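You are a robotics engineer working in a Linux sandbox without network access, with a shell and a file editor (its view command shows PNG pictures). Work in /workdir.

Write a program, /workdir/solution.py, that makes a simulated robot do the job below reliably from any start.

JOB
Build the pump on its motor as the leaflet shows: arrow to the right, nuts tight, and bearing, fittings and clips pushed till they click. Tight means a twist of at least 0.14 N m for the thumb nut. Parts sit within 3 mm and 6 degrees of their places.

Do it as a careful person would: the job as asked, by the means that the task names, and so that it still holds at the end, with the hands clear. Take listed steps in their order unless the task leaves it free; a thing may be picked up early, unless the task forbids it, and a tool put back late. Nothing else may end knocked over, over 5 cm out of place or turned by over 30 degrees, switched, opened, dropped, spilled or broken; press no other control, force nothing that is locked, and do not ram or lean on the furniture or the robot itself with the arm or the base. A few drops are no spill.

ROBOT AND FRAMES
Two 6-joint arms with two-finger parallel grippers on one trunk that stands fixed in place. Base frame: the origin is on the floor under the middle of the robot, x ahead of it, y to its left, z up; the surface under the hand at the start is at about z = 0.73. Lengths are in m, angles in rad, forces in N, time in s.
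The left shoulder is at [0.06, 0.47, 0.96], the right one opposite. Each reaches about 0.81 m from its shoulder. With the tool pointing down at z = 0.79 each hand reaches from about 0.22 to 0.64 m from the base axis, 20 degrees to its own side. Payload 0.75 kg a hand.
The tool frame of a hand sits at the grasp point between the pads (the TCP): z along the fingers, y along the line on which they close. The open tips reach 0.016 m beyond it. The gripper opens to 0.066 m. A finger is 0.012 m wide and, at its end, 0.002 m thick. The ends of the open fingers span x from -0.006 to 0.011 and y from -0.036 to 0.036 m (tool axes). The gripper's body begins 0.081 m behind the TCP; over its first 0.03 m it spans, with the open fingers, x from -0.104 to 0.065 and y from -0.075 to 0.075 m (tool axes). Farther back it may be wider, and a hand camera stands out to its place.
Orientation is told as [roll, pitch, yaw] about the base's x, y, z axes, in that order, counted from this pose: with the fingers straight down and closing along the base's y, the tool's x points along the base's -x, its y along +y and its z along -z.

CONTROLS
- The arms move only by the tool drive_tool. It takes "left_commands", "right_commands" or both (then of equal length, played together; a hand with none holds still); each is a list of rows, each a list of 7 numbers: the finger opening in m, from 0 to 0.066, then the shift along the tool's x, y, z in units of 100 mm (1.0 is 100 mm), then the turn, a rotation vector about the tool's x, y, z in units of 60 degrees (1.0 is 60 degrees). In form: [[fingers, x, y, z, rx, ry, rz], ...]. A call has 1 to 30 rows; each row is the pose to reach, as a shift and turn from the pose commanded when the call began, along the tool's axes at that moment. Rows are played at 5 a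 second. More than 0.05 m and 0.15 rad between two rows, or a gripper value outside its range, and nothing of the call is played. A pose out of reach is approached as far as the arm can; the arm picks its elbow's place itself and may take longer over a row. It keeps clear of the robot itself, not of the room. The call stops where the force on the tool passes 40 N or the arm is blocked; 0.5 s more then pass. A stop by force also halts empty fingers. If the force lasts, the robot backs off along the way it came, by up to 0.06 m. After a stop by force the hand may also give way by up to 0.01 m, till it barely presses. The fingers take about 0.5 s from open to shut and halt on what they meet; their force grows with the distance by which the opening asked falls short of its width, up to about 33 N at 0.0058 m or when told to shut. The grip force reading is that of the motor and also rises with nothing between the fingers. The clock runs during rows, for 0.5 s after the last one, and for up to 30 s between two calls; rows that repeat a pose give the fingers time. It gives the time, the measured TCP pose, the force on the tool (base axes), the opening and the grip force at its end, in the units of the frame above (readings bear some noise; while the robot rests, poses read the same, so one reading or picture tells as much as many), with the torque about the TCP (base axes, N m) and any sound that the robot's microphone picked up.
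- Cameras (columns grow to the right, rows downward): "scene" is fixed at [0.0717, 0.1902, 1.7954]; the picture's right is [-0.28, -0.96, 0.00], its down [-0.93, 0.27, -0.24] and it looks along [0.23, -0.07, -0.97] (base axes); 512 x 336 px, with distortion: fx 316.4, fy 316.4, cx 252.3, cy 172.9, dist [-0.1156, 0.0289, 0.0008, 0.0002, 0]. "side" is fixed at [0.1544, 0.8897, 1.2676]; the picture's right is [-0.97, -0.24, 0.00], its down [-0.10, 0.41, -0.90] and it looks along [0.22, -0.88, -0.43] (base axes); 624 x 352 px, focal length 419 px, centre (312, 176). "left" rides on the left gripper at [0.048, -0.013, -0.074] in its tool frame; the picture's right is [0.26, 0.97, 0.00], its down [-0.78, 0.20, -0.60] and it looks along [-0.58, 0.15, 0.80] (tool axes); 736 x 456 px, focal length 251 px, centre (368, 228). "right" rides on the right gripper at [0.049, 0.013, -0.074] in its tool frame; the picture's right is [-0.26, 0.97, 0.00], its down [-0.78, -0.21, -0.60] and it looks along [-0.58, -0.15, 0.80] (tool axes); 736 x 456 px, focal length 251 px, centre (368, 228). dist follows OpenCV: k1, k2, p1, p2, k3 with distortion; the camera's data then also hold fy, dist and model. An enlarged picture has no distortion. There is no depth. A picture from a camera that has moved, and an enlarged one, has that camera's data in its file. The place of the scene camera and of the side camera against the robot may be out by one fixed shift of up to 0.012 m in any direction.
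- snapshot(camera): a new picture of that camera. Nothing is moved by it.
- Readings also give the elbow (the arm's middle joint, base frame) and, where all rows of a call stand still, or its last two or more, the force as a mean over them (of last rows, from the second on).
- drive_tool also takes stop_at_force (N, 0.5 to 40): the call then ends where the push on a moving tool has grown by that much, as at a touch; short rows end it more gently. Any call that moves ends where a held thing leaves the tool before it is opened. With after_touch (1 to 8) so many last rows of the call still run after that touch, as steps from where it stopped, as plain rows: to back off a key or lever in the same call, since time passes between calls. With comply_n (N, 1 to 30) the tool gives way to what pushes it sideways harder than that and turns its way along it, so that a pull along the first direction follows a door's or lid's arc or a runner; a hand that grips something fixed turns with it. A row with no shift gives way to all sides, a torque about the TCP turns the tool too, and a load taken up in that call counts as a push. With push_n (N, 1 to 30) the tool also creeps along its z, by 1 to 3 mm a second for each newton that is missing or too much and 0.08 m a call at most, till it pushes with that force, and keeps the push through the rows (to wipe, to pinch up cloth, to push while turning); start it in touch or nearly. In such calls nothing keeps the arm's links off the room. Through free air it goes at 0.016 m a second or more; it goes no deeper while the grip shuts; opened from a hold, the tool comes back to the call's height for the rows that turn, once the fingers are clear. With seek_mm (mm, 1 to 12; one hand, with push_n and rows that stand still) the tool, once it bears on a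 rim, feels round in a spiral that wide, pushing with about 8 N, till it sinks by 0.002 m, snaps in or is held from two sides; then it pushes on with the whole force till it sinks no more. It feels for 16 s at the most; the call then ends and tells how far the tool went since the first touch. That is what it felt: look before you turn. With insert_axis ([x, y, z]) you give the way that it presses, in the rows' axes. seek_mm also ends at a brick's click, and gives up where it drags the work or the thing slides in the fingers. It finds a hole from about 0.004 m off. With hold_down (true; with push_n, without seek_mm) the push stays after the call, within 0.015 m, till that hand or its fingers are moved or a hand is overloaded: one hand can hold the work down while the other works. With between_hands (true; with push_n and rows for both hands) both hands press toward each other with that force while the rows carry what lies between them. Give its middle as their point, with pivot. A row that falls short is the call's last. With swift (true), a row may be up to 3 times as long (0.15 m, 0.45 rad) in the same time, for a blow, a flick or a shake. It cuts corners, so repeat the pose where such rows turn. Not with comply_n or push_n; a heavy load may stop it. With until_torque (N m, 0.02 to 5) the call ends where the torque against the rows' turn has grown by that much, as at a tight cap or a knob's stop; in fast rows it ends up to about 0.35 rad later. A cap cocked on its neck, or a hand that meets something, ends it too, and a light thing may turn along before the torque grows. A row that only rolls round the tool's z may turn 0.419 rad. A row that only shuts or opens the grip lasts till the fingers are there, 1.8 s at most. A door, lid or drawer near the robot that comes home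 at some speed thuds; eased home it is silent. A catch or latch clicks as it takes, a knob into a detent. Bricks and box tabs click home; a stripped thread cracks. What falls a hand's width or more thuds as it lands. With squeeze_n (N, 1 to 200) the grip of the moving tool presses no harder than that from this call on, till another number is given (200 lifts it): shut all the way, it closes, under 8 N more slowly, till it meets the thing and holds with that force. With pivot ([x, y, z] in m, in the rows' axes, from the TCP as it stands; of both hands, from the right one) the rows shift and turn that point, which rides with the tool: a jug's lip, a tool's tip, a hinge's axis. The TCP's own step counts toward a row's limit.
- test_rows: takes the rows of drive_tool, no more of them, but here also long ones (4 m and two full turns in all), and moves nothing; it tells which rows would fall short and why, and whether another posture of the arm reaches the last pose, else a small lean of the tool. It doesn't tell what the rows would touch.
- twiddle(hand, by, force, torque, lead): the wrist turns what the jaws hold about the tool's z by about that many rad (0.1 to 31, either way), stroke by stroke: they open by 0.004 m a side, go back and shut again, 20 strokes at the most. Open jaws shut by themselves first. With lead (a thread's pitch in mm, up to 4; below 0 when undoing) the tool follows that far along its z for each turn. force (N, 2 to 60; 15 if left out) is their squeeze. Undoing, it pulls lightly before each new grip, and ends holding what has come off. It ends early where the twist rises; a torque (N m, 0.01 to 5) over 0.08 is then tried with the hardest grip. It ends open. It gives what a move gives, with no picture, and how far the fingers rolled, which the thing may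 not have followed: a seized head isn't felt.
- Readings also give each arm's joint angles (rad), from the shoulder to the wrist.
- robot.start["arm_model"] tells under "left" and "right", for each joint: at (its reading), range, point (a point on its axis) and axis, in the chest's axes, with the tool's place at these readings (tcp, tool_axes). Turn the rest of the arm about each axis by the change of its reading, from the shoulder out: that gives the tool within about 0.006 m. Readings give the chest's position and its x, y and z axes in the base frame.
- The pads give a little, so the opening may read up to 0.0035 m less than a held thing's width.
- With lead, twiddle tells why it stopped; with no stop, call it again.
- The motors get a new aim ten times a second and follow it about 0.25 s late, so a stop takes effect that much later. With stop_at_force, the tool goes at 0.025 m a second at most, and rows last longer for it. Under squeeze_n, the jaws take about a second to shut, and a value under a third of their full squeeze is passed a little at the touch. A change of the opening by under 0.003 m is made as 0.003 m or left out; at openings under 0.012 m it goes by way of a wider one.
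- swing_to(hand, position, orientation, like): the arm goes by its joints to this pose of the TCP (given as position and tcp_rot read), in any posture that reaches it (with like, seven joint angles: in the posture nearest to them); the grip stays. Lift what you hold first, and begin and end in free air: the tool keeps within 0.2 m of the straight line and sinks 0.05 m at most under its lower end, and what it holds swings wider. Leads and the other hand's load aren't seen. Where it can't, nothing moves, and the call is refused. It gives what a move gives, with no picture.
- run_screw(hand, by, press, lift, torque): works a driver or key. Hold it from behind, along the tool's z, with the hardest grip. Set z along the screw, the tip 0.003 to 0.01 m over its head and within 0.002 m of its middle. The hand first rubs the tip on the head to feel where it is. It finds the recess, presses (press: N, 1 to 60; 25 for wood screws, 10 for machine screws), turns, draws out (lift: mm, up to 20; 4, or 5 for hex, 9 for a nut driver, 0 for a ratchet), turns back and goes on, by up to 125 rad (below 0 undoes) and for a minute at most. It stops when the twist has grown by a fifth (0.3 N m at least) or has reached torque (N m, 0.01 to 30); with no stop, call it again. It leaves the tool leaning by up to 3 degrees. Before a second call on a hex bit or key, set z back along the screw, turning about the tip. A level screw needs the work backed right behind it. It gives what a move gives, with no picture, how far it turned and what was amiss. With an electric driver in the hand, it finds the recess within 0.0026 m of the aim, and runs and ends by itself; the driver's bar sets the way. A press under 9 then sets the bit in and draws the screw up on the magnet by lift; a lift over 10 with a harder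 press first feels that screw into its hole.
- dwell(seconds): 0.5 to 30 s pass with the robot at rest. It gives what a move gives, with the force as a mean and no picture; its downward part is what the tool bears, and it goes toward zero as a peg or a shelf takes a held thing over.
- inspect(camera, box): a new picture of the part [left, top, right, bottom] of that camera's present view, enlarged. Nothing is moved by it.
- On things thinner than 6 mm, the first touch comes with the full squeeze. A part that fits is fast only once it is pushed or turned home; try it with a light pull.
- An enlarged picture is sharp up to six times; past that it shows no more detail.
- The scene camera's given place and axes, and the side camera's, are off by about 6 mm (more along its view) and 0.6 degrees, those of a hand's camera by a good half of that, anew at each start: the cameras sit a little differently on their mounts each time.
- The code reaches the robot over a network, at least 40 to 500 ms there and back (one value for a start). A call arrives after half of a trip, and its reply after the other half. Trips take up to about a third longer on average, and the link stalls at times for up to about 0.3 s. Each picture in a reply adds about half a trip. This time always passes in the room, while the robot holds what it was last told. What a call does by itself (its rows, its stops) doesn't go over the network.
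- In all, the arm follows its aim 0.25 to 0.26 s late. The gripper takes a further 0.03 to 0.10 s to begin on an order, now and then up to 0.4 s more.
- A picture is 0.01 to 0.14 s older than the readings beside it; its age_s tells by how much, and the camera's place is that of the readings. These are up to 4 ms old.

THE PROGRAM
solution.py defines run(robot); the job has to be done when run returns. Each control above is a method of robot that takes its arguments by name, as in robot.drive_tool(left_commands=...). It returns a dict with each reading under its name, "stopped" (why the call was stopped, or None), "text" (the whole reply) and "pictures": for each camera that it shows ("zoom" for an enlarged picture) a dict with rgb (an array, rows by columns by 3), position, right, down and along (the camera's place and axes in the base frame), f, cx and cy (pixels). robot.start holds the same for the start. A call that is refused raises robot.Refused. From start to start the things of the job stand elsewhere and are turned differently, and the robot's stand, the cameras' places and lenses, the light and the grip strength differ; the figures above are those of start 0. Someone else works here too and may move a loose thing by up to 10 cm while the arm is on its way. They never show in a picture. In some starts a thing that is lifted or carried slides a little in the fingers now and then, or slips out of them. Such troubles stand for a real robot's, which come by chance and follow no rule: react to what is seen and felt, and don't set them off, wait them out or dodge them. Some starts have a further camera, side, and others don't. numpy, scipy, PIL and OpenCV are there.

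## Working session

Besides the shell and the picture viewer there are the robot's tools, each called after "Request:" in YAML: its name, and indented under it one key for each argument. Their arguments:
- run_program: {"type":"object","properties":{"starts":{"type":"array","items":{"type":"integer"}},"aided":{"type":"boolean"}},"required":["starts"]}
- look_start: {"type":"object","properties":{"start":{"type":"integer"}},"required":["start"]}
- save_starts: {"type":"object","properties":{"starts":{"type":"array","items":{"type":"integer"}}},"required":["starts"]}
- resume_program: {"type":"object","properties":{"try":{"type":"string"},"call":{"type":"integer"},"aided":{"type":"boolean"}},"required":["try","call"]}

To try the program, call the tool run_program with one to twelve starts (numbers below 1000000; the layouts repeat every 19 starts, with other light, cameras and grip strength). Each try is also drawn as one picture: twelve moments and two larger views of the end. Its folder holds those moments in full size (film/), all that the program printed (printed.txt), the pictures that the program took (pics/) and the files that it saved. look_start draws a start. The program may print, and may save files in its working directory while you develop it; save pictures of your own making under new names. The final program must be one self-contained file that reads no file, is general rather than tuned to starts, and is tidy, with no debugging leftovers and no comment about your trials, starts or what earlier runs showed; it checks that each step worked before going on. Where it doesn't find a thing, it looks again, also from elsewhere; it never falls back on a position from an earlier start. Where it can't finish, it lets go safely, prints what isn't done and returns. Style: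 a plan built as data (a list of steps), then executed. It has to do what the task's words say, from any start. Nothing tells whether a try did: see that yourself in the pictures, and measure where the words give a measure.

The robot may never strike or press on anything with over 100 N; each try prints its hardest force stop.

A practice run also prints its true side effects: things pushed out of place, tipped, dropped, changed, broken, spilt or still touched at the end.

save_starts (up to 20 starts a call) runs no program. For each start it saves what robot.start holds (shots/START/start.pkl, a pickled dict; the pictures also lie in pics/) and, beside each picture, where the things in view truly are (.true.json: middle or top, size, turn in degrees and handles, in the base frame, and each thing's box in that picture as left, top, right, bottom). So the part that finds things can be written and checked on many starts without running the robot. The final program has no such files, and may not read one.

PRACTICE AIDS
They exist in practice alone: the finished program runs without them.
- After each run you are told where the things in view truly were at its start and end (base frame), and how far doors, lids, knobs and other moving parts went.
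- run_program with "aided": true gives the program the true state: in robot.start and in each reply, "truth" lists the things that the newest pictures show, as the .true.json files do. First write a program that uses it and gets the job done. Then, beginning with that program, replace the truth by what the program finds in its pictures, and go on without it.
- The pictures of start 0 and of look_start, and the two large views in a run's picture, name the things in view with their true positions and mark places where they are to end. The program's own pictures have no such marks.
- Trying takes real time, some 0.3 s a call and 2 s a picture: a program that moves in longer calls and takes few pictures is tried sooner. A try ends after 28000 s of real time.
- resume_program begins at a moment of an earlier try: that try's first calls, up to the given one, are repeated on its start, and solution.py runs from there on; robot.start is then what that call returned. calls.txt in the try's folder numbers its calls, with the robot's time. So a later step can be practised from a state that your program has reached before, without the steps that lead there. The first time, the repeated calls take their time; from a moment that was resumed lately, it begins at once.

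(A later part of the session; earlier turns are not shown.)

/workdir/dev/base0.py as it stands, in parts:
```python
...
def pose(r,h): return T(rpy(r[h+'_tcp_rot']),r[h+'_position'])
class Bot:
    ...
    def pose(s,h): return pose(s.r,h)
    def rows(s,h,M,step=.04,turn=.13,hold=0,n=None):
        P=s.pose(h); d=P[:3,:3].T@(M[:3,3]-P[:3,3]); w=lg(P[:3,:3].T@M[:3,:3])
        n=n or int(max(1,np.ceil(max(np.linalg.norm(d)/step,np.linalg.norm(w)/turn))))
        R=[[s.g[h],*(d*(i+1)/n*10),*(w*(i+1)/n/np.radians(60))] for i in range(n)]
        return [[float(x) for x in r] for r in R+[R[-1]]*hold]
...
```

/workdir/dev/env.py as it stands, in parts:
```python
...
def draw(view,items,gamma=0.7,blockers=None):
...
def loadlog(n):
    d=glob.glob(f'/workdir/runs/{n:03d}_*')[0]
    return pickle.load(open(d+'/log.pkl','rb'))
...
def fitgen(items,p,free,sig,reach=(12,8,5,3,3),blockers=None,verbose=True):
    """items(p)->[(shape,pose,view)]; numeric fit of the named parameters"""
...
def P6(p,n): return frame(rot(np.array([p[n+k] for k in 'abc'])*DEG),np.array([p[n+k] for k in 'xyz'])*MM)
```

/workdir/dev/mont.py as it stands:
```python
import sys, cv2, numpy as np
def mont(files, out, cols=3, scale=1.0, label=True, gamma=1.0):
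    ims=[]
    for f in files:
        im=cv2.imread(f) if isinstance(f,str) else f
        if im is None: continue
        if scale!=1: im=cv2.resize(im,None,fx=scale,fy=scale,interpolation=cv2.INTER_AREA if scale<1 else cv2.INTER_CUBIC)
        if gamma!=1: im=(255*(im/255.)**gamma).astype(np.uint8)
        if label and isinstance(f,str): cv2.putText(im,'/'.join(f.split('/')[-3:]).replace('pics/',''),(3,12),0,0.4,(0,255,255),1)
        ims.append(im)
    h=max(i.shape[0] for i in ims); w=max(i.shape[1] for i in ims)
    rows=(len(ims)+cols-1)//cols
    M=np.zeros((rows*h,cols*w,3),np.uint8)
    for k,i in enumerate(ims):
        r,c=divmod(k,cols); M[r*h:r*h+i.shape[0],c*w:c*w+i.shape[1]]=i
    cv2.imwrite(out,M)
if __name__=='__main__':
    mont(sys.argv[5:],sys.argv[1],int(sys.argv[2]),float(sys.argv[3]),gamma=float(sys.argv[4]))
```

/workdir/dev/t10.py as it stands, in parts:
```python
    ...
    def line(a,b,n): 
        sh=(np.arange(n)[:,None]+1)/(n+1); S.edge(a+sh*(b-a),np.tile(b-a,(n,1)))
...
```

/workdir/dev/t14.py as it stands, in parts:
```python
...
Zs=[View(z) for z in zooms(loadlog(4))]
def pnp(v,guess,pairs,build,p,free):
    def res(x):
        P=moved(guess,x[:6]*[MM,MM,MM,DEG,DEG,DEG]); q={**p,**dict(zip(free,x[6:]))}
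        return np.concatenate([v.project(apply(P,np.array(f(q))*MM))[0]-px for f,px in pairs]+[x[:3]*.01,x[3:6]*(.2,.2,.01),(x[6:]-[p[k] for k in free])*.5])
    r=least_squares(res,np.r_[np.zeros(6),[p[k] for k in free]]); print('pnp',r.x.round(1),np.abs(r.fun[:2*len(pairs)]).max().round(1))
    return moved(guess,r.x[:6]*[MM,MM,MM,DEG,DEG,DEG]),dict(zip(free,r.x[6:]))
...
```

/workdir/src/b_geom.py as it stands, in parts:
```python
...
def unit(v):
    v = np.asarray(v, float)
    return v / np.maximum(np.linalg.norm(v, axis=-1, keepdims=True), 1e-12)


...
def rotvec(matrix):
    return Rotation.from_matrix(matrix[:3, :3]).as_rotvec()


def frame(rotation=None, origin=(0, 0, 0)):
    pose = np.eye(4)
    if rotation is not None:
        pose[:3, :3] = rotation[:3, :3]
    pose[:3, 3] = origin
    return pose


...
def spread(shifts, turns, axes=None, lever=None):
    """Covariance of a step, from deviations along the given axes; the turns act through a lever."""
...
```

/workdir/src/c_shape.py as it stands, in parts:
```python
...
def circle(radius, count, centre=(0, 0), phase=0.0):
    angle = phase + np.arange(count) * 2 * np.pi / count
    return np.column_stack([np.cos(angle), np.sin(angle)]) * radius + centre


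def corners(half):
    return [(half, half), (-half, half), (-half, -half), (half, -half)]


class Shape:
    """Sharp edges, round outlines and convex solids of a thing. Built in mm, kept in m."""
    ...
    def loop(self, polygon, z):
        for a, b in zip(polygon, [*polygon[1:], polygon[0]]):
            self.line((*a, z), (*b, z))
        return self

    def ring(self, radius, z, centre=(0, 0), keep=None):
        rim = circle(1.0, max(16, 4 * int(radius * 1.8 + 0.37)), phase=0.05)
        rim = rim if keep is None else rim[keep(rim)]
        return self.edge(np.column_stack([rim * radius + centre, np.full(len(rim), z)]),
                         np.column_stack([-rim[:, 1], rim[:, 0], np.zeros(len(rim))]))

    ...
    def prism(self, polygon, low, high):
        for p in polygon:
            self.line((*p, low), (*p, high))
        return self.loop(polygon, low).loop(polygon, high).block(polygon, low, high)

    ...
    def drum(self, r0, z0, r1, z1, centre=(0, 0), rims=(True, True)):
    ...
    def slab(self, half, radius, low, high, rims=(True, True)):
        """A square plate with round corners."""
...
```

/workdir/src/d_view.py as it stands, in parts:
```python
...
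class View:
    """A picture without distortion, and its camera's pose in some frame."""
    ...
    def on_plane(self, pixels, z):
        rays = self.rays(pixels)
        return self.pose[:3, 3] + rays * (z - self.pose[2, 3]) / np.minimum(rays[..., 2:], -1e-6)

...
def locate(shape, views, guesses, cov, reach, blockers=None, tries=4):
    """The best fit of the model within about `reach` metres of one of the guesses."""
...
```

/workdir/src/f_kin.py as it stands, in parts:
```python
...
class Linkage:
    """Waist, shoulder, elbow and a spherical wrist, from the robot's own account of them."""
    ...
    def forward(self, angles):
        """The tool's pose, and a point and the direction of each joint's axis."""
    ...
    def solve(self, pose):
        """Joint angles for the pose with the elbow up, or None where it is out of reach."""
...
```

View /workdir/dev/m.png

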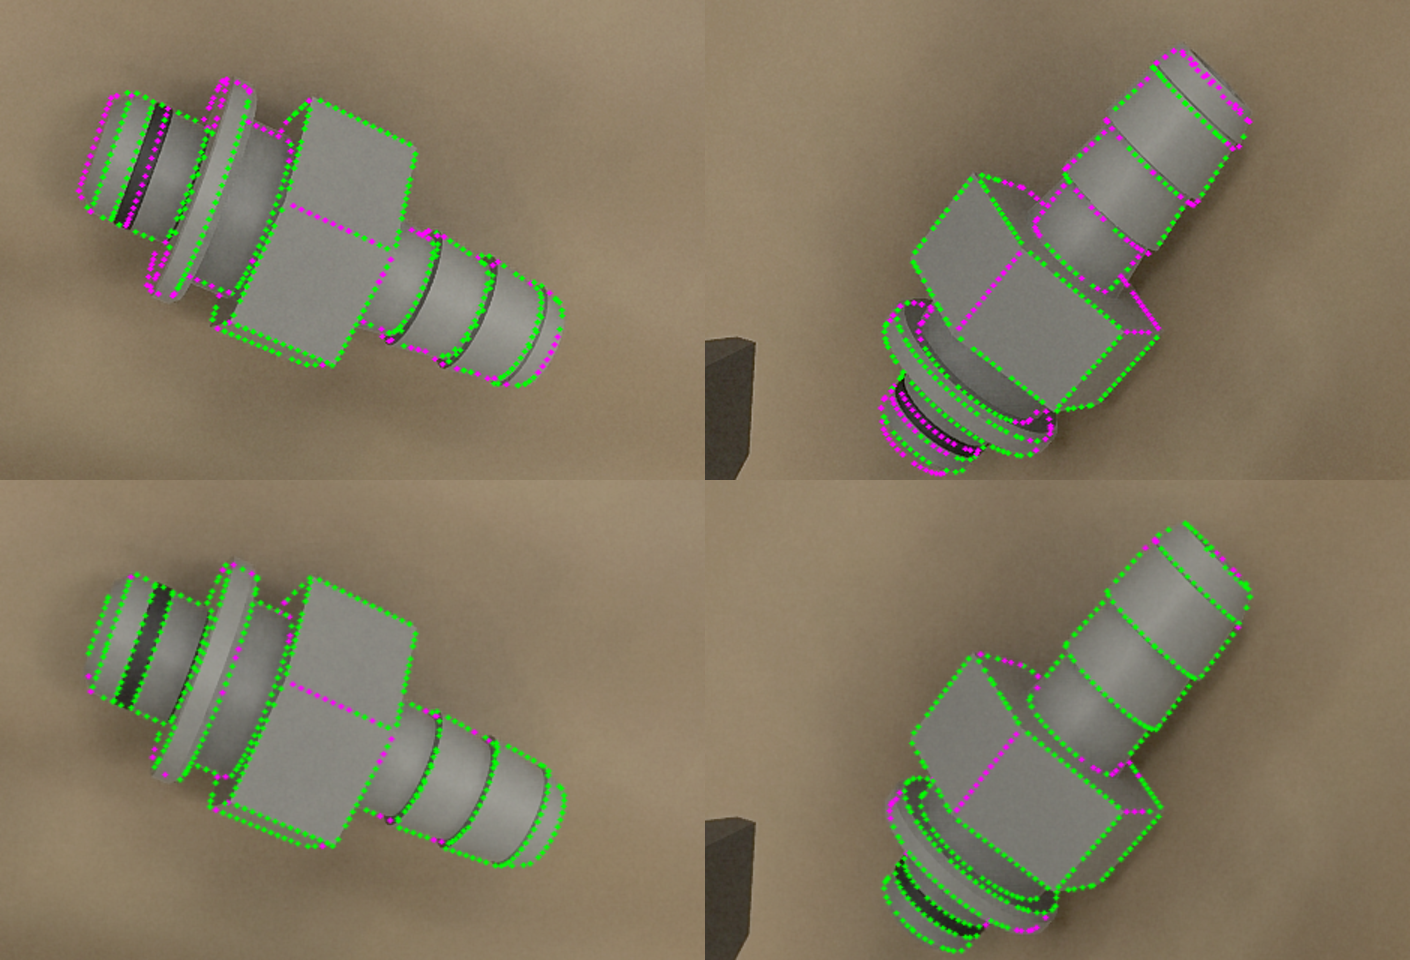

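```bash
cd /workdir/dev; cat > t15.py <<'E'
exec(open('t14.py').read().split('def fitting')[0])
def px(m,off,a,b): return (np.array(m)-off)/2+(b,a)-.25
def clip(g=9.4,b0=18,b1=22,c=3,ci=2.2,t=3.4,lw=14,**_):
    s=Shape()
    side=frame(np.array([[1,0,0],[0,0,-1],[0,1,0]]))
    flat=Shape().prism([(-14,b1),(14,b1),(14,34),(-14,34)],-6.5,6.5)
    for lo,hi in((t,6.5),(-6.5,-t)):
        flat.prism([(-14,b0),(14,b0),(14,b1),(-14,b1)],lo,hi)
        for k in(-1,1): flat.prism([(k*lw,0),(k*lw,b0),(k*g,b0),(k*g,c),(k*(g+ci),0)],lo,hi)
    return s.add(flat,side)
p=dict(g=9.4,b0=18,b1=22,c=3,ci=2.2,t=3.4,lw=14)
ps=[]
for k,off,a,b,pairs in((10,(0,600),60,160,[((-14,34),(158,680)),((14,34),(643,625)),((14,'b1'),(654,850)),((-14,'b1'),(187,893)),((14,0),(665,1180)),((14,'b0'),(656,910)),((-14,'b0'),(197,952))]),
      (11,(800,600),70,170,[((-14,34),(1388,640)),((14,34),(1502,1042)),((14,'b1'),(1333,1107)),((-14,'b1'),(1199,713)),((14,0),(1044,1204)),((-14,0),(886,828)),((-14,'b0'),(1147,735))])):
    v=Zs[k]; e=[v.on_plane(px(x,off,a,b),.743) for _,x in pairs]; x=unit(e[1]-e[0]); z=np.cross(Z,x); R=np.column_stack([x,-Z,z]); g=frame(R,(e[0]+e[1])/2-z*.034-Z*.0065)
    P,q=pnp(v,g,[((lambda q,c=c:(c[0],-6.5,q.get(c[1],c[1]))),px(x,off,a,b)) for c,x in pairs],clip,p,['b0','b1']); ps.append(P)
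p.update(q)
for i,n in enumerate('uv'): p.update({n+k:0. for k in'xyzabc'})
items=lambda p:[(clip(**p),P@P6(p,n),Zs[k]) for P,n,k in zip(ps,'uv',(10,11))]
p=fitgen(items,p,list(p),1.,reach=(8,5,5,3,3))
ims=[draw(v,[(s,P)],.6)[40:400,130:600] for s,P,v in items(p)]
def cover(tip=19,tail=19,neck=3,w=3.3,W=9.5,hole=3.1,pr=9,pz=15,fr=11,f0=36,f1=39,**_):
    s=Shape().slab(29,5.1,0,30)
    for c in corners(22): s.ring(hole,30,c)
    s.loop([(tip,0),(neck,W),(neck,w),(-tail,w),(-tail,-w),(neck,-w),(neck,-W)],30)
    port=Shape().drum(pr,29,pr,f0,rims=(True,False)).drum(fr,f0,fr,f1)
    for sg in(1,-1): s.add(port,frame(rot(Y*sg*90*DEG),(0,0,pz*MM)))
    return s
p=dict(tip=19,tail=19,neck=3,w=3.3,W=9.5,hole=3.1,pr=9,pz=15,fr=11,f0=36,f1=39)
def F(x,y,yaw,z=.73): return frame(rot(Z*yaw*DEG),(x,y,z))
f=locate(cover(**p),[Zs[8]],[F(.27,-.081,a) for a in(-123,57)],spread(.015,4*DEG),.02); print(f.support,rotvec(f.pose)/DEG)
p.update({'u'+k:0. for k in'xyzabc'}); items=lambda p:[(cover(**p),f.pose@P6(p,'u'),Zs[8])]
p=fitgen(items,p,list(p),1.,reach=(12,8,5,5,3,3)); ims+=[draw(v,[(s,P)],.5)[:,170:640] for s,P,v in items(p)]
def dia(r0=7.3,r1=9,off=16,low=7,**_):
    s=Shape().slab(29,5.1,low,11)
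    for c in corners(22): s.ring(3.1,11,c)
    for c in circle(off,4): s.ring(r0,11,c).ring(r1,11,c)
    return s
p=dict(r0=7.3,r1=9,off=16,low=7)
f=locate(dia(**p),[Zs[0]],[F(.614,.382,68)],spread(.015,4*DEG),.02); p.update({'u'+k:0. for k in'xyzabc'}); items=lambda p:[(dia(**p),f.pose@P6(p,'u'),Zs[0])]
p=fitgen(items,p,list(p),1.,reach=(12,8,5,5,3,3)); ims+=[draw(v,[(s,P)],.6)[:,130:600] for s,P,v in items(p)]
mont(ims,'m.png',4,1)
E
python3 t15.py
```

```text
pnp [ 0.5 -0.5 -0.3 -0.4 -2.1 -0.5 18.  21.7] 2.1
pnp [ 0.3  0.4 -1.   0.2 -1.7 -0.7 18.  21.6] 2.5
g=9.63(0.01), b0=17.99(0.02), b1=21.61(0.02), c=2.81(0.08), ci=2.01(0.06), t=3.69(0.05), lw=14.08(0.01), ux=0.11(0.02), uy=-0.33(0.10), uz=0.47(0.02), ua=1.14(0.10), ub=-0.18(0.04), uc=-0.85(0.12), vx=0.13(0.04), vy=-0.69(0.11), vz=0.22(0.02), va=0.81(0.19), vb=-0.85(0.05), vc=-0.64(0.09) | support [0.7  0.69]
0.644759965885553 [   0.132    1.322 -119.738]
tip=19.22(0.09), tail=17.48(0.07), neck=3.69(0.04), w=3.17(0.02), W=9.32(0.06), hole=3.17(0.02), pr=9.13(0.05), pz=14.72(0.11), fr=11.72(0.06), f0=37.30(0.04), f1=39.93(0.02), ux=-0.02(0.03), uy=0.04(0.04), uz=-0.03(0.04), ua=0.07(0.09), ub=-0.05(0.05), uc=-0.01(0.03) | support [0.7]
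r0=6.56(0.01), r1=8.63(0.01), off=16.04(0.01), low=9.43(0.28), ux=-0.15(0.02), uy=0.20(0.02), uz=0.65(0.05), ua=0.54(0.08), ub=0.67(0.08), uc=-0.04(0.03) | support [0.92]
```

View /workdir/dev/m.png

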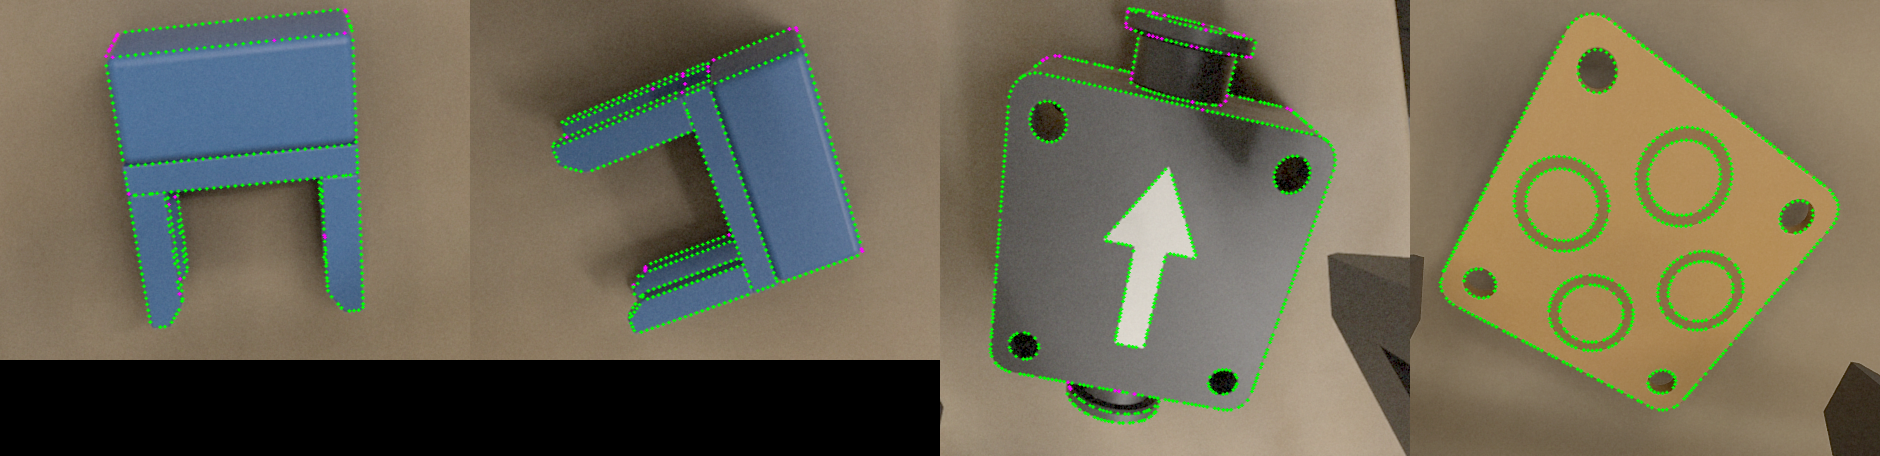

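```bash
cd /workdir/dev; cat > t16.py <<'E'
from env import *
import base0 as B
np.set_printoptions(precision=2)
for n in(6,9,10):
  try: L=loadlog(n)
  except Exception as e: print(n,e); continue
  st=L[0][2]
  for h in HANDS:
    K=Linkage(st['arm_model'][h],st['chest position']); A=[];C=[];D=[];last=st
    for nm,k,r in L:
        if h+'_position' in r:
            last=r; q=np.array(r[h+'_joint angles'])[JOINTS]; F=K.forward(q)[0]; A.append([*gap(B.pose(r,h),F)*1000])
        if nm=='inspect' and k['camera']==h or nm=='snapshot' and k['camera']==h:
            v=View(list(r['pictures'].values())[0]); C.append(inv(F)@v.pose); D.append(inv(B.pose(last,h))@v.pose)
    A=np.array(A); print(n,h,len(A),'read-FK mean',A.mean(0),'sd',A.std(0))
    for nm,Q in(('cam in FK',C),('cam in read',D)):
        if len(Q)>3: G=np.array([gap(c,Q[0]) for c in Q])*1000; print('   ',nm,len(Q),G.std(0))
print(st['arm_model']['left']); print(L[5][2]['text'])
E
python3 t16.py; python3 - <<'E'
import pickle,numpy as np
np.set_printoptions(precision=3,suppress=True,linewidth=200)
A=[]
for s in range(19):
    S=pickle.load(open(f'/workdir/shots/{s}/start.pkl','rb')); c=S['pictures']['scene']
    A.append([*c['position'],*c['along'],*c['right'][:2],c['f'],*S['left_position'],*S['chest position'],S['pictures']['left']['f']])
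A=np.array(A); print(A.min(0));print(A.max(0))
E
```

```text
6 left 169 read-FK mean [-0.15  0.33 -0.27  0.26  0.22  0.11] sd [0.24 0.31 0.34 0.96 0.89 0.91]
    cam in FK 59 [0.54 0.66 0.36 0.8  0.97 0.87]
    cam in read 59 [0.41 0.62 0.27 0.81 0.8  0.66]
6 right 169 read-FK mean [ 0.12  0.13 -0.08 -0.1   0.16  0.06] sd [0.23 0.24 0.3  0.79 1.14 1.1 ]
    cam in FK 59 [0.27 0.41 0.36 0.87 0.95 0.94]
    cam in read 59 [0.24 0.3  0.2  0.91 0.72 0.58]
9 left 38 read-FK mean [ 0.36 -0.05  0.15 -0.18 -0.07  0.71] sd [0.35 0.27 0.38 1.16 0.95 0.97]
9 right 38 read-FK mean [ 0.39 -0.11  0.18 -0.65 -0.53 -1.26] sd [0.18 0.19 0.27 0.89 1.28 0.17]
10 left 81 read-FK mean [ 0.12  0.19 -0.04  0.31 -0.29 -0.13] sd [0.3  0.2  0.28 0.77 1.15 1.04]
    cam in FK 14 [0.32 0.3  0.28 0.27 0.84 1.11]
    cam in read 14 [0.27 0.24 0.41 0.75 0.91 0.75]
10 right 81 read-FK mean [-0.17  0.26 -0.25  0.39  0.15 -0.27] sd [0.29 0.22 0.21 0.82 0.96 1.31]
    cam in FK 10 [0.68 0.37 0.52 1.94 1.85 2.31]
    cam in read 10 [0.5  0.33 0.52 1.75 1.44 1.55]
{'at': [0.91543, 0.34086, 0.0, 1.25699, 0.00122, 1.56713, 0.91019], 'range': [[-3.05433, 3.05433], [-1.81514, 1.22173], [0.0, 0.0], [0.03491, 3.10669], [-3.05433, 3.05433], [-1.8326, 2.19911], [-3.05433, 3.05433]], 'point': [[0.06, 0.47, -0.048], [0.06, 0.47, 0.0], [0.06, 0.47, 0.0], [0.1553, 0.346, 0.2628], [0.2772, 0.1875, 0.2574], [0.3381, 0.1082, 0.2547], [0.3365, 0.1101, 0.15]], 'axis': [[0.0, 0.0, -1.0], [0.7928, 0.6095, 0.0], [0.0, 0.0, 0.0], [0.7928, 0.6095, 0.0], [-0.6092, 0.7925, 0.027], [0.7928, 0.6095, -0.0013], [0.0153, -0.0178, 0.9997]], 'slides': [False, False, False, False, False, False, False], 'tcp': [0.3351, 0.1118, 0.055], 'tool_axes': [[-0.9999, 0.0043, 0.0146], [0.0045, 0.9998, 0.0177], [-0.0145, 0.0178, -0.9997]]}
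3.00 times; it has an f, cx and cy of its own
[ -0.136  -0.935   1.368  -0.378  -0.657  -0.971  -0.977  -1.    316.3     0.265  -0.014   1.013  -0.     -0.      0.96  250.6  ]
[  0.741   0.875   1.876   0.425   0.76   -0.593   0.985   0.689 415.3     0.36    0.363   1.113   0.      0.      0.96  250.6  ]
```

```bash
cd /workdir; python3 - <<'E'
import sys; sys.path.insert(0,'dev')
import cv2
from mont import mont
mont([cv2.resize(cv2.imread(f'shots/{s}/pics/000_scene.png'),(400,262),interpolation=cv2.INTER_AREA) for s in range(19)],'dev/m.png',5,1)
E
```

```text
(no output)
```

View /workdir/dev/m.png

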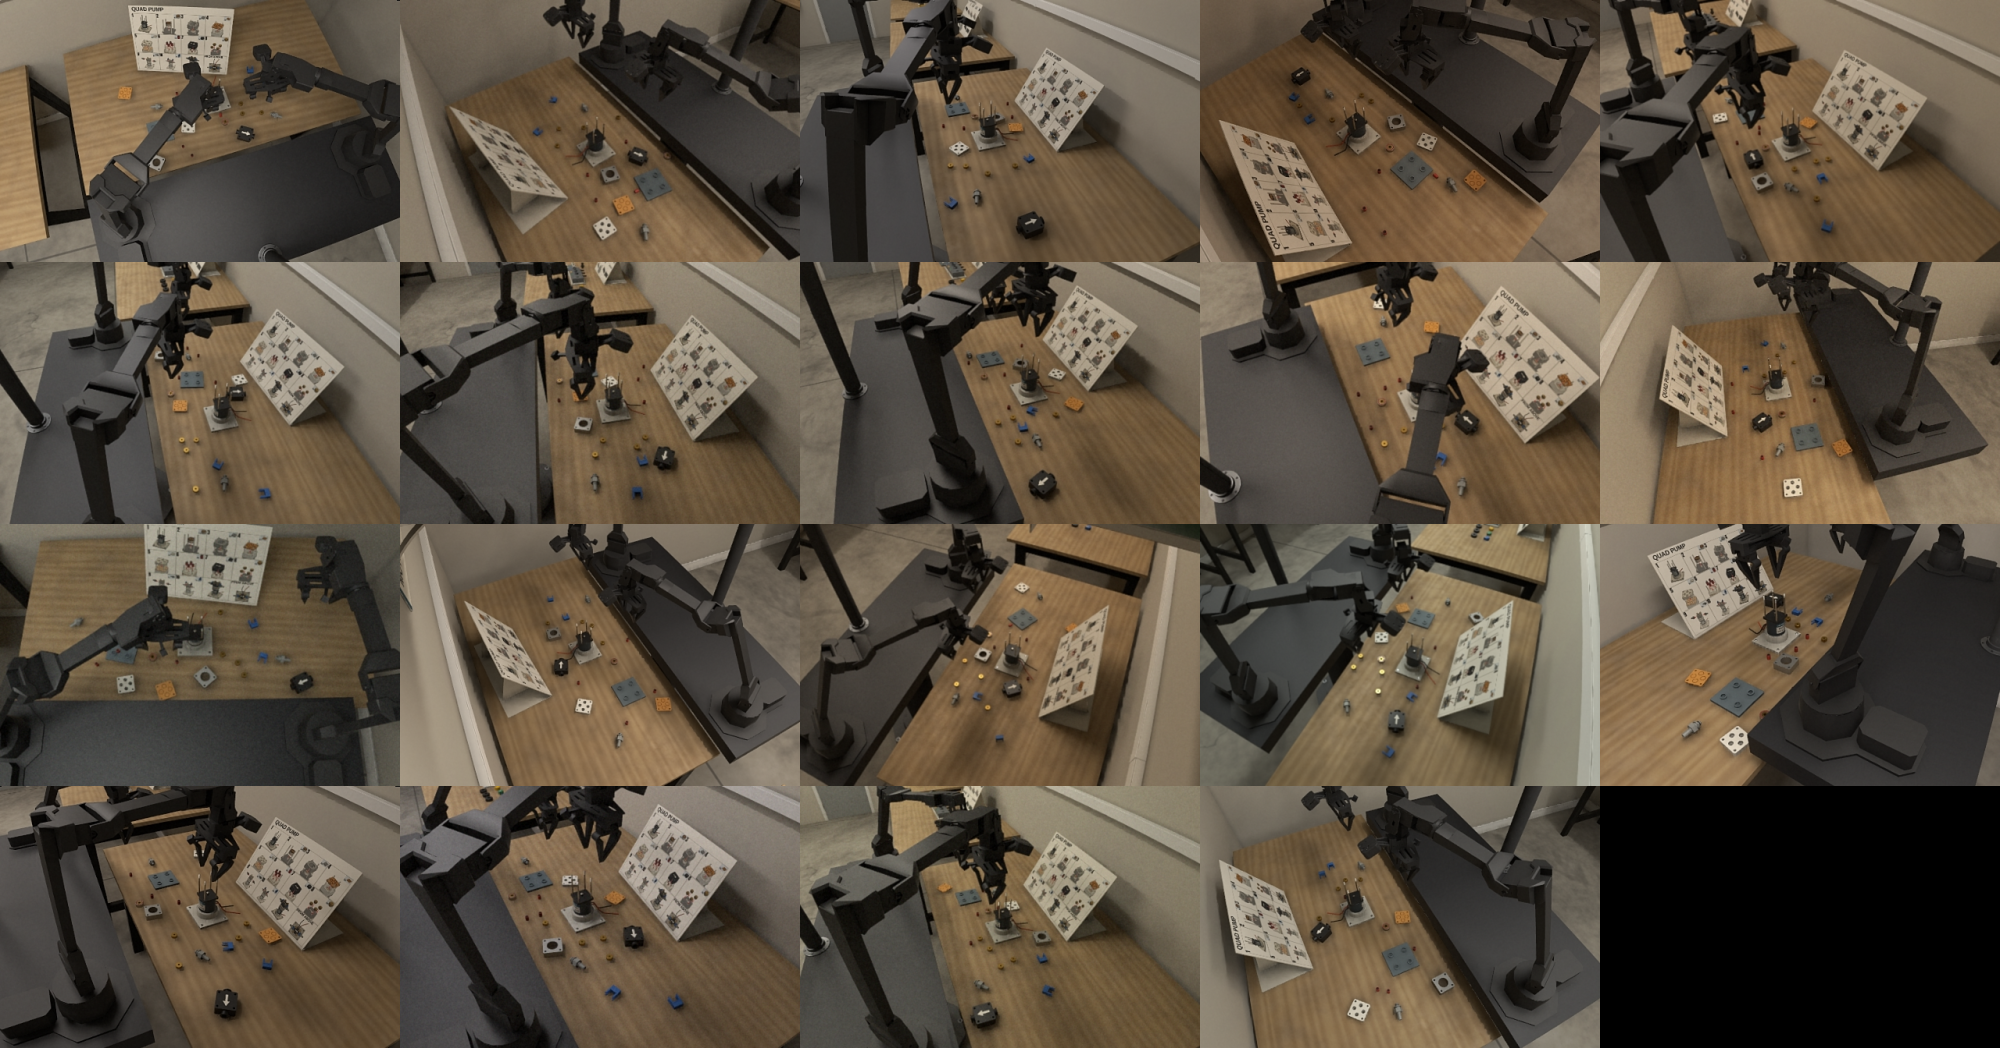

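```bash
cd /workdir; cat > solution.py <<'E'
import sys,os
sys.path.insert(0,'/workdir/dev')
from env import *
def run(robot):
    st=robot.start; h='left'; L=Linkage(st['arm_model'][h],st['chest position']); rng=np.random.default_rng(1)
    Q=lambda r:np.array(r[h+'_joint angles'])[JOINTS]
    aim=Q(st); log=[]
    def send(qs):
        nonlocal aim
        A=inv(L.forward(aim)[0]); rows=[]
        for q in qs:
            D=A@L.forward(q)[0]; rows.append([.066,*map(float,D[:3,3]*10),*map(float,rotvec(D)/(60*DEG))])
        r=robot.drive_tool(left_commands=rows); aim=qs[-1]; log.append((np.array(qs),r['clock'],Q(r),r['left_wrist_force']+r['left_torque'],r['stopped'])); return Q(r)
    def dwell(t):
        r=robot.dwell(seconds=t); log.append((aim[None],r['clock'],Q(r),r['left_wrist_force']+r['left_torque'],'dwell'))
    B=np.array([5,10,5,4,3,3])*1e-3
    for P in(frame(rot(Z*-.5)@rot(Y*-.3)@FINGERS_DOWN,(.52,.25,.92)),frame(rot(Z*.3)@FINGERS_DOWN,(.40,.35,.86))):
        q0=L.solve(P); a=aim; send([a+(q0-a)*k/14 for k in range(1,15)])
        for t in(1,2,4,8,16,30): dwell(t)
        for k in range(50):
            send([q0+rng.uniform(-2.5,2.5,6)*B]*int(rng.choice([2,5,10])))
        send([q0]); dwell(30)
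    pickle.dump(log,open('fr.pkl','wb'))
E
```

```text
(no output)
```

Request:
run_program:
  starts: [1,22]

```text
start 1: the program ran to its end; ended at 402 s after 118 calls; force stops 0; side effects: none; picture: runs/011_start1/film.png
truly, at the start (base frame, m): bearing housing middle [0.434, 0.031, 0.741], turned -17.0 degrees; pump diaphragm middle [0.464, 0.152, 0.735], turned -12.0 degrees; valve plate middle [0.564, 0.182, 0.736], turned -2.0 degrees; valve cartridge middle [0.392, 0.136, 0.736], turned 79.0 degrees; valve cartridge middle [0.501, -0.02, 0.739], turned -156.0 degrees; valve cartridge middle [0.532, 0.083, 0.739], turned -114.0 degrees; valve cartridge middle [0.285, -0.061, 0.739], turned -119.0 degrees; pump cover middle [0.296, 0.026, 0.745], turned 119.0 degrees; drive bearing middle [0.194, 0.088, 0.737], turned -93.0 degrees; thumb nut middle [0.388, -0.226, 0.737], turned -54.0 degrees; thumb nut middle [0.23, -0.19, 0.737], turned 71.0 degrees; thumb nut middle [0.53, -0.204, 0.737], turned -176.0 degrees; thumb nut middle [0.479, -0.282, 0.737], turned -39.0 degrees; port fitting middle [0.465, 0.268, 0.742], turned 57.0 degrees; port clip middle [0.562, -0.321, 0.737], turned 16.0 degrees; port fitting middle [0.32, -0.326, 0.742], turned 79.0 degrees
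truly, at the end (base frame, m): bearing housing middle [0.434, 0.031, 0.741], turned -17.0 degrees; pump diaphragm middle [0.464, 0.152, 0.735], turned -12.0 degrees; valve plate middle [0.564, 0.182, 0.736], turned -2.0 degrees; valve cartridge middle [0.392, 0.136, 0.736], turned 79.0 degrees; valve cartridge middle [0.501, -0.02, 0.739], turned -156.0 degrees; valve cartridge middle [0.532, 0.083, 0.739], turned -114.0 degrees; valve cartridge middle [0.285, -0.061, 0.739], turned -119.0 degrees; pump cover middle [0.296, 0.026, 0.745], turned 119.0 degrees; drive bearing middle [0.194, 0.088, 0.737], turned -93.0 degrees; thumb nut middle [0.388, -0.226, 0.737], turned -54.0 degrees; thumb nut middle [0.23, -0.19, 0.737], turned 71.0 degrees; thumb nut middle [0.53, -0.204, 0.737], turned -176.0 degrees; thumb nut middle [0.479, -0.282, 0.737], turned -39.0 degrees; port fitting middle [0.465, 0.268, 0.742], turned 57.0 degrees; port clip middle [0.562, -0.321, 0.737], turned 16.0 degrees; port fitting middle [0.32, -0.326, 0.742], turned 79.0 degrees

start 22: the program ran to its end; ended at 384 s after 118 calls; force stops 0; side effects: none; picture: runs/011_start22/film.png
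truly, at the start (base frame, m): bearing housing middle [0.276, 0.059, 0.741], turned -29.0 degrees; pump diaphragm middle [0.246, 0.406, 0.735], turned 89.0 degrees; valve plate middle [0.252, 0.193, 0.736], turned 110.0 degrees; valve cartridge middle [0.328, 0.303, 0.736], turned -1.0 degrees; valve cartridge middle [0.575, 0.226, 0.739], turned 130.0 degrees; valve cartridge middle [0.454, 0.161, 0.739], turned -148.0 degrees; valve cartridge middle [0.579, 0.324, 0.739], turned 105.0 degrees; pump cover middle [0.401, -0.389, 0.745], turned 2.0 degrees; drive bearing middle [0.365, 0.119, 0.737], turned -46.0 degrees; thumb nut middle [0.274, -0.086, 0.737], turned 96.0 degrees; thumb nut middle [0.281, -0.135, 0.737], turned -159.0 degrees; thumb nut middle [0.439, -0.119, 0.737], turned 174.0 degrees; thumb nut middle [0.491, -0.264, 0.737], turned -3.0 degrees; port fitting middle [0.315, 0.363, 0.742], turned 71.0 degrees; port clip middle [0.499, -0.183, 0.737], turned -5.0 degrees; port fitting middle [0.37, -0.232, 0.742], turned 82.0 degrees
truly, at the end (base frame, m): bearing housing middle [0.276, 0.059, 0.741], turned -29.0 degrees; pump diaphragm middle [0.246, 0.406, 0.735], turned 89.0 degrees; valve plate middle [0.252, 0.193, 0.736], turned 110.0 degrees; valve cartridge middle [0.328, 0.303, 0.736], turned -1.0 degrees; valve cartridge middle [0.575, 0.226, 0.739], turned 130.0 degrees; valve cartridge middle [0.454, 0.161, 0.739], turned -148.0 degrees; valve cartridge middle [0.579, 0.324, 0.739], turned 105.0 degrees; pump cover middle [0.401, -0.389, 0.745], turned 2.0 degrees; drive bearing middle [0.365, 0.119, 0.737], turned -46.0 degrees; thumb nut middle [0.274, -0.086, 0.737], turned 96.0 degrees; thumb nut middle [0.281, -0.135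, 0.737], turned -159.0 degrees; thumb nut middle [0.439, -0.119, 0.737], turned 174.0 degrees; thumb nut middle [0.491, -0.264, 0.737], turned -3.0 degrees; port fitting middle [0.315, 0.363, 0.742], turned 71.0 degrees; port clip middle [0.499, -0.183, 0.737], turned -5.0 degrees; port fitting middle [0.37, -0.232, 0.742], turned 82.0 degrees
```

```bash
cd /workdir/dev; cat > t17.py <<'E'
from env import *
from scipy.optimize import least_squares
np.set_printoptions(precision=1)
for s in(1,22):
    log=pickle.load(open(f'/workdir/runs/011_start{s}/fr.pkl','rb'))
    for part in(0,1):
        seg=log[part*59:(part+1)*59]
        if s==1:
            for e in seg[:7]+seg[-2:]: print('  e',(e[0][-1]-e[2])*1000,'F',np.array(e[3][:3]),e[1])
        for j in range(6):
            def sim(x):
                bias,b,tau,tv=x; out=[]
                for k in range(7,len(seg)):
                    q=seg[k-1][2][j] ; T=seg[k][1]-seg[k-1][1]-.4; u=(seg[k][0][-1][j]-q)*1000-bias; u0=u
                    for _ in range(40):
                        dt=T/40; ex=np.sign(u)*max(abs(u)-b,0); u-=ex*(1-np.exp(-dt/abs(tv)))+np.clip(u,-b,b)*(1-np.exp(-dt/abs(tau)))
                    out.append((u0-u)-(seg[k][2][j]-q)*1000)
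                return np.array(out)
            r=least_squares(sim,[0,5,8,.2],bounds=([-50,0,.5,.03],[50,30,1000,3])); print(s,part,j,'bias,b,tau,tv',r.x.round(2).tolist(),'rms',r.fun.std().round(2))
E
python3 t17.py
```

```text
  e [  3.  -20.6   7.8 -19.3  -8.2   6.2] F [ 3.1 -1.5  0. ] 3.5
  e [  3.  -18.6   5.8 -19.3  -4.2   6.2] F [ 2.1 -0.4 -0.9] 5.5
  e [  3.  -16.6   3.8 -19.3  -4.2   6.2] F [ 1.5 -1.   0. ] 8.5
  e [  3.  -15.6   1.8 -19.3  -4.2   6.2] F [ 2.5 -0.7  0. ] 13.6
  e [  3.  -13.6   0.8 -21.3  -4.2   7.2] F [ 0.7 -1.6 -0.4] 22.5
  e [  3.   -9.6  -1.2 -21.3  -3.2   7.2] F [ 1.5 -0.9 -0.1] 39.4
  e [  3.   -6.6  -1.2 -21.3  -3.2   9.2] F [-0.1  0.1 -0.3] 70.4
  e [  8.    0.4  -8.2 -28.3   0.8  11.2] F [-0.4  0.2  0.9] 169.7
  e [  4.    0.4  -5.2 -22.3  -1.2  11.2] F [-0.2  0.3  0.2] 200.6
1 0 0 bias,b,tau,tv [3.58, 3.78, 20.23, 0.06] rms 1.32
1 0 1 bias,b,tau,tv [-5.87, 11.25, 606.42, 0.51] rms 1.48
1 0 2 bias,b,tau,tv [-5.66, 6.15, 6.49, 1.34] rms 1.81
1 0 3 bias,b,tau,tv [-21.12, 1.87, 5.03, 0.44] rms 3.19
1 0 4 bias,b,tau,tv [0.99, 1.59, 28.78, 0.05] rms 2.87
1 0 5 bias,b,tau,tv [11.1, 2.64, 1000.0, 0.44] rms 2.18
  e [ -2.9 -13.    2.8 -23.3   5.3  24.9] F [ 2.9 -1.6 -0.2] 204.3
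  e [ -2.9 -13.    1.8 -23.3   5.3  24.9] F [ 2.9 -0.8 -1. ] 206.2
  e [ -2.9 -11.   -0.2 -23.3   7.3  24.9] F [ 1.9 -0.9 -0.1] 209.2
  e [ -0.9 -11.   -2.2 -23.3   7.3  24.9] F [ 1.9 -0.5 -0.8] 214.1
  e [ -0.9  -8.   -4.2 -23.3   7.3  24.9] F [ 1.8 -0.2 -0.3] 223.0
  e [  0.1  -6.   -5.2 -23.3   7.3  23.9] F [ 1.2 -0.1 -1.2] 240.0
  e [  0.1  -3.   -5.2 -25.3   7.3  21.9] F [0.1 0.  0.3] 270.9
  e [  0.1   3.   -2.2 -22.3   3.3  14.9] F [-1.4  1.5  0.4] 370.6
  e [  0.1  -1.   -0.2 -22.3   3.3  12.9] F [-0.2 -0.8 -0.4] 401.5
1 1 0 bias,b,tau,tv [1.58, 4.7, 96.18, 0.03] rms 1.29
1 1 1 bias,b,tau,tv [-4.19, 8.91, 44.24, 0.43] rms 1.41
1 1 2 bias,b,tau,tv [-4.59, 6.68, 109.24, 0.14] rms 1.69
1 1 3 bias,b,tau,tv [-24.16, 1.37, 1000.0, 0.73] rms 2.46
1 1 4 bias,b,tau,tv [4.86, 4.98, 0.87, 0.21] rms 2.46
1 1 5 bias,b,tau,tv [15.02, 10.03, 9.54, 0.07] rms 2.12
22 0 0 bias,b,tau,tv [1.23, 3.71, 243.51, 0.03] rms 1.68
22 0 1 bias,b,tau,tv [-5.12, 12.24, 20.6, 0.48] rms 1.78
22 0 2 bias,b,tau,tv [-0.88, 3.5, 8.17, 1.82] rms 2.7
22 0 3 bias,b,tau,tv [-7.76, 1.04, 1000.0, 0.21] rms 2.33
22 0 4 bias,b,tau,tv [-3.31, 1.94, 306.64, 0.09] rms 3.7
22 0 5 bias,b,tau,tv [4.2, 6.82, 5.6, 0.12] rms 1.79
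22 1 0 bias,b,tau,tv [1.2, 4.32, 20.91, 0.13] rms 1.75
22 1 1 bias,b,tau,tv [-1.74, 7.07, 383.26, 0.79] rms 2.54
22 1 2 bias,b,tau,tv [0.6, 7.05, 43.31, 0.16] rms 2.02
22 1 3 bias,b,tau,tv [-10.87, 1.69, 45.37, 0.08] rms 1.96
22 1 4 bias,b,tau,tv [-0.2, 4.43, 1.15, 0.03] rms 4.09
22 1 5 bias,b,tau,tv [5.06, 4.92, 25.56, 0.03] rms 2.13
```

```bash
cd /workdir/dev; cat >> env.py <<'E'
def scatter(xs,ys,title='',size=(310,230),cols=None,lines=False):
    im=np.full((size[1],size[0],3),255,np.uint8); xs=np.asarray(xs,float); ys=np.asarray(ys,float)
    x0,x1,y0,y1=xs.min(),xs.max()+1e-9,ys.min(),ys.max()+1e-9
    P=lambda x,y:(int(10+(x-x0)/(x1-x0)*(size[0]-20)),int(size[1]-10-(y-y0)/(y1-y0)*(size[1]-35)))
    cv2.line(im,P(0,y0),P(0,y1),(200,200,200)); cv2.line(im,P(x0,0),P(x1,0),(200,200,200))
    for k,(x,y) in enumerate(zip(xs,ys)):
        cv2.circle(im,P(x,y),2,cols[k] if cols is not None else (0,0,0),-1)
        if lines and k: cv2.line(im,P(xs[k-1],ys[k-1]),P(x,y),(150,150,150))
    cv2.putText(im,f'{title} x[{x0:.1f},{x1:.1f}] y[{y0:.1f},{y1:.1f}]',(3,12),0,.38,(0,0,180),1); cv2.rectangle(im,(0,0),size,(0,0,0))
    return im
E
cat > t18.py <<'E'
from env import *
ims=[]
for s in(1,22):
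    log=pickle.load(open(f'/workdir/runs/011_start{s}/fr.pkl','rb'))
    seg=log[:59]; A=np.array([e[0][-1] for e in seg[6:-1]])*1000; Q=np.array([e[2] for e in seg[6:-1]])*1000; n=[len(e[0]) for e in seg[7:-1]]
    cols=[{2:(255,0,0),5:(0,160,0),10:(0,0,255),1:(0,0,0)}[k] for k in n]
    for j in range(6): ims.append(scatter(np.diff(Q[:,j]),(A-Q)[1:,j],f'{s} j{j} e/dq',cols=cols))
    for j in range(6): ims.append(scatter(np.arange(len(A)),(A-Q)[:,j],f'{s} j{j} e/t',lines=True))
mont(ims,'m.png',6,1)
E
python3 t18.py
```

```text
(no output)
```

View /workdir/dev/m.png

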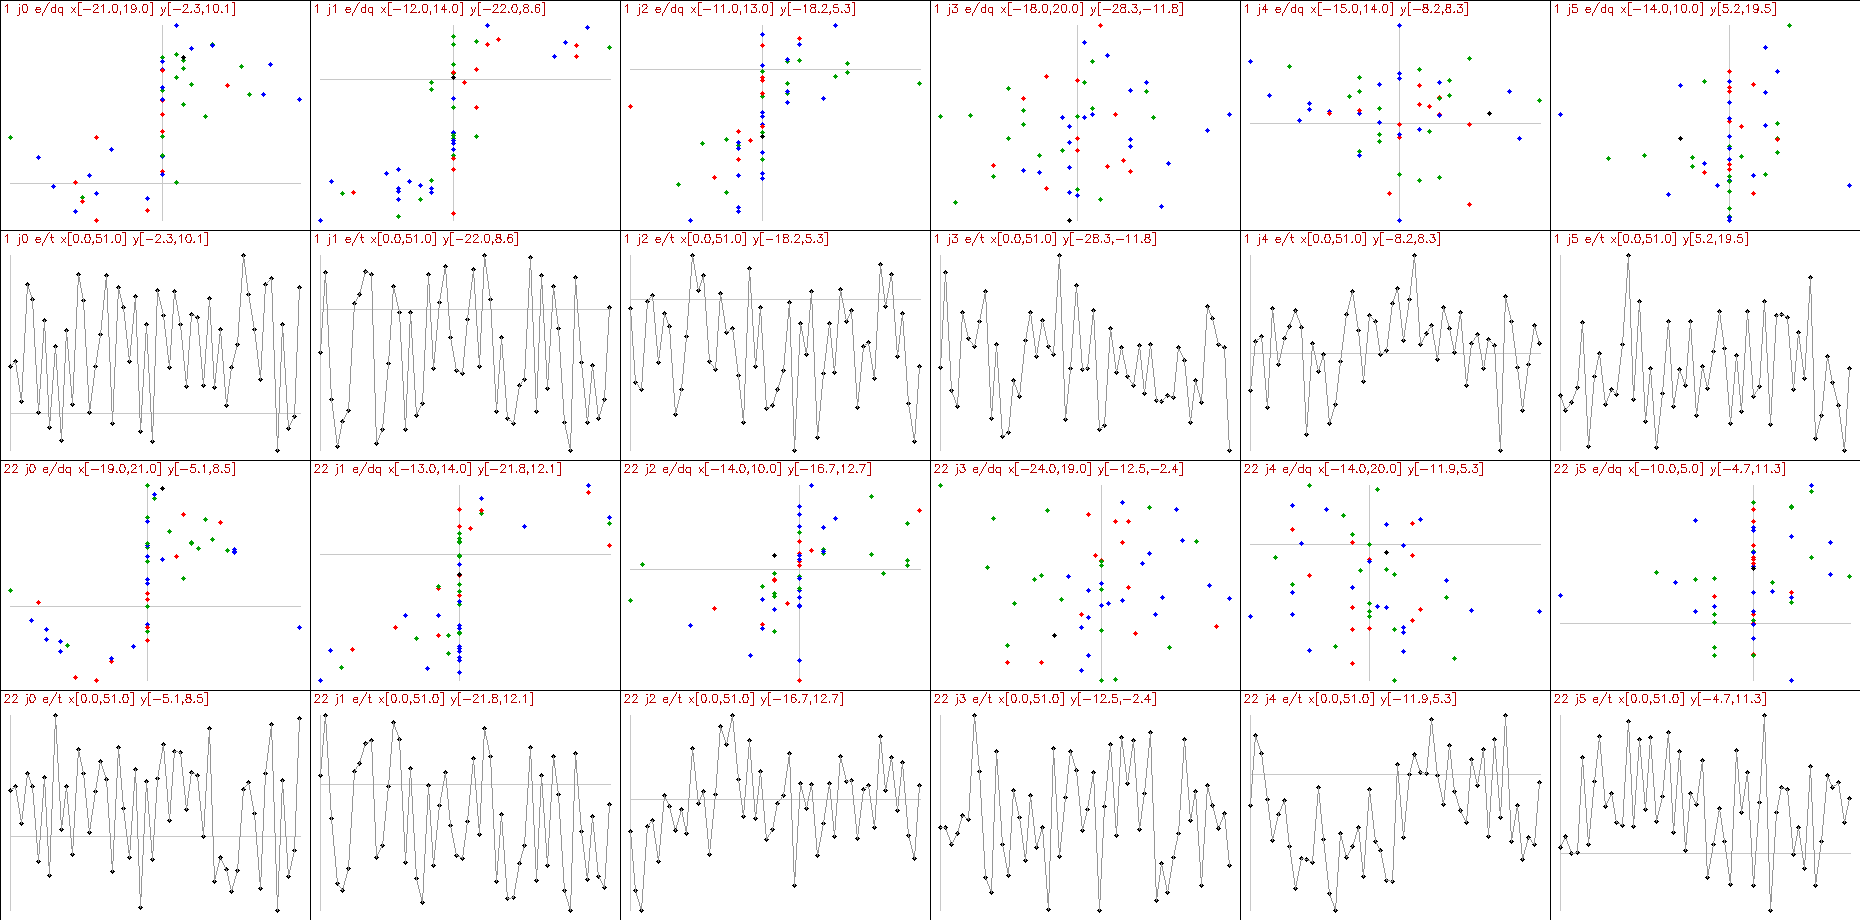

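```bash
cd /workdir; python3 - <<'E'
s=open('solution.py').read()
a=s.index("    for P in(")
s=s[:a]+'''    P=frame(rot(Z*-.5)@rot(Y*-.3)@FINGERS_DOWN,(.52,.25,.92))
    q0=L.solve(P); a=aim; send([a+(q0-a)*k/14 for k in range(1,15)]); dwell(30); dwell(30)
    for k in range(12): send([q0]*3)
    for k in [*range(1,20),*range(20,-1,-1)]: send([q0+np.eye(6)[4]*k*.001]*3)
    for k in [*range(1,20),*range(20,-1,-1)]: send([q0+np.eye(6)[0]*k*.001]*3)
    for k in [1,0]*10: send([q0+np.eye(6)[4]*k*.015]*3)
    for k in [1,0]*10: send([q0+np.eye(6)[4]*(k+(1-2*k)*(1-i/5))*.015 for i in (1,2,3,4,5,5)])
    pickle.dump(log,open('fr.pkl','wb'))
'''
open('solution.py','w').write(s)
E
```

```text
(no output)
```

Request:
run_program:
  starts: [1]

```text
start 1: the program ran to its end; ended at 283 s after 135 calls; force stops 0; side effects: none; picture: runs/012_start1/film.png
truly, at the start (base frame, m): bearing housing middle [0.434, 0.031, 0.741], turned -17.0 degrees; pump diaphragm middle [0.464, 0.152, 0.735], turned -12.0 degrees; valve plate middle [0.564, 0.182, 0.736], turned -2.0 degrees; valve cartridge middle [0.392, 0.136, 0.736], turned 79.0 degrees; valve cartridge middle [0.501, -0.02, 0.739], turned -156.0 degrees; valve cartridge middle [0.532, 0.083, 0.739], turned -114.0 degrees; valve cartridge middle [0.285, -0.061, 0.739], turned -119.0 degrees; pump cover middle [0.296, 0.026, 0.745], turned 119.0 degrees; drive bearing middle [0.194, 0.088, 0.737], turned -93.0 degrees; thumb nut middle [0.388, -0.226, 0.737], turned -54.0 degrees; thumb nut middle [0.23, -0.19, 0.737], turned 71.0 degrees; thumb nut middle [0.53, -0.204, 0.737], turned -176.0 degrees; thumb nut middle [0.479, -0.282, 0.737], turned -39.0 degrees; port fitting middle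 [0.465, 0.268, 0.742], turned 57.0 degrees; port clip middle [0.562, -0.321, 0.737], turned 16.0 degrees; port fitting middle [0.32, -0.326, 0.742], turned 79.0 degrees
truly, at the end (base frame, m): bearing housing middle [0.434, 0.031, 0.741], turned -17.0 degrees; pump diaphragm middle [0.464, 0.152, 0.735], turned -12.0 degrees; valve plate middle [0.564, 0.182, 0.736], turned -2.0 degrees; valve cartridge middle [0.392, 0.136, 0.736], turned 79.0 degrees; valve cartridge middle [0.501, -0.02, 0.739], turned -156.0 degrees; valve cartridge middle [0.532, 0.083, 0.739], turned -114.0 degrees; valve cartridge middle [0.285, -0.061, 0.739], turned -119.0 degrees; pump cover middle [0.296, 0.026, 0.745], turned 119.0 degrees; drive bearing middle [0.194, 0.088, 0.737], turned -93.0 degrees; thumb nut middle [0.388, -0.226, 0.737], turned -54.0 degrees; thumb nut middle [0.23, -0.19, 0.737], turned 71.0 degrees; thumb nut middle [0.53, -0.204, 0.737], turned -176.0 degrees; thumb nut middle [0.479, -0.282, 0.737], turned -39.0 degrees; port fitting middle [0.465, 0.268, 0.742], turned 57.0 degrees; port clip middle [0.562, -0.321, 0.737], turned 16.0 degrees; port fitting middle [0.32, -0.326, 0.742], turned 79.0 degrees
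```

```bash
cd /workdir/dev; cat > t18.py <<'E'
from env import *
ims=[]
log=pickle.load(open(f'/workdir/runs/012_start1/fr.pkl','rb'))
A=np.array([e[0][-1] for e in log[2:]])*1000; Q=np.array([e[2] for e in log[2:]])*1000; A-=A[0]; Q-=Q[0]
for j in range(6):
    n=len(A); ims.append(scatter(np.r_[np.arange(n),np.arange(n)],np.r_[A[:,j],Q[:,j]],f'j{j}',size=(800,240),cols=[(0,0,255)]*n+[(0,0,0)]*n,lines=True))
mont(ims,'m.png',2,1)
E
python3 t18.py
```

```text
(no output)
```

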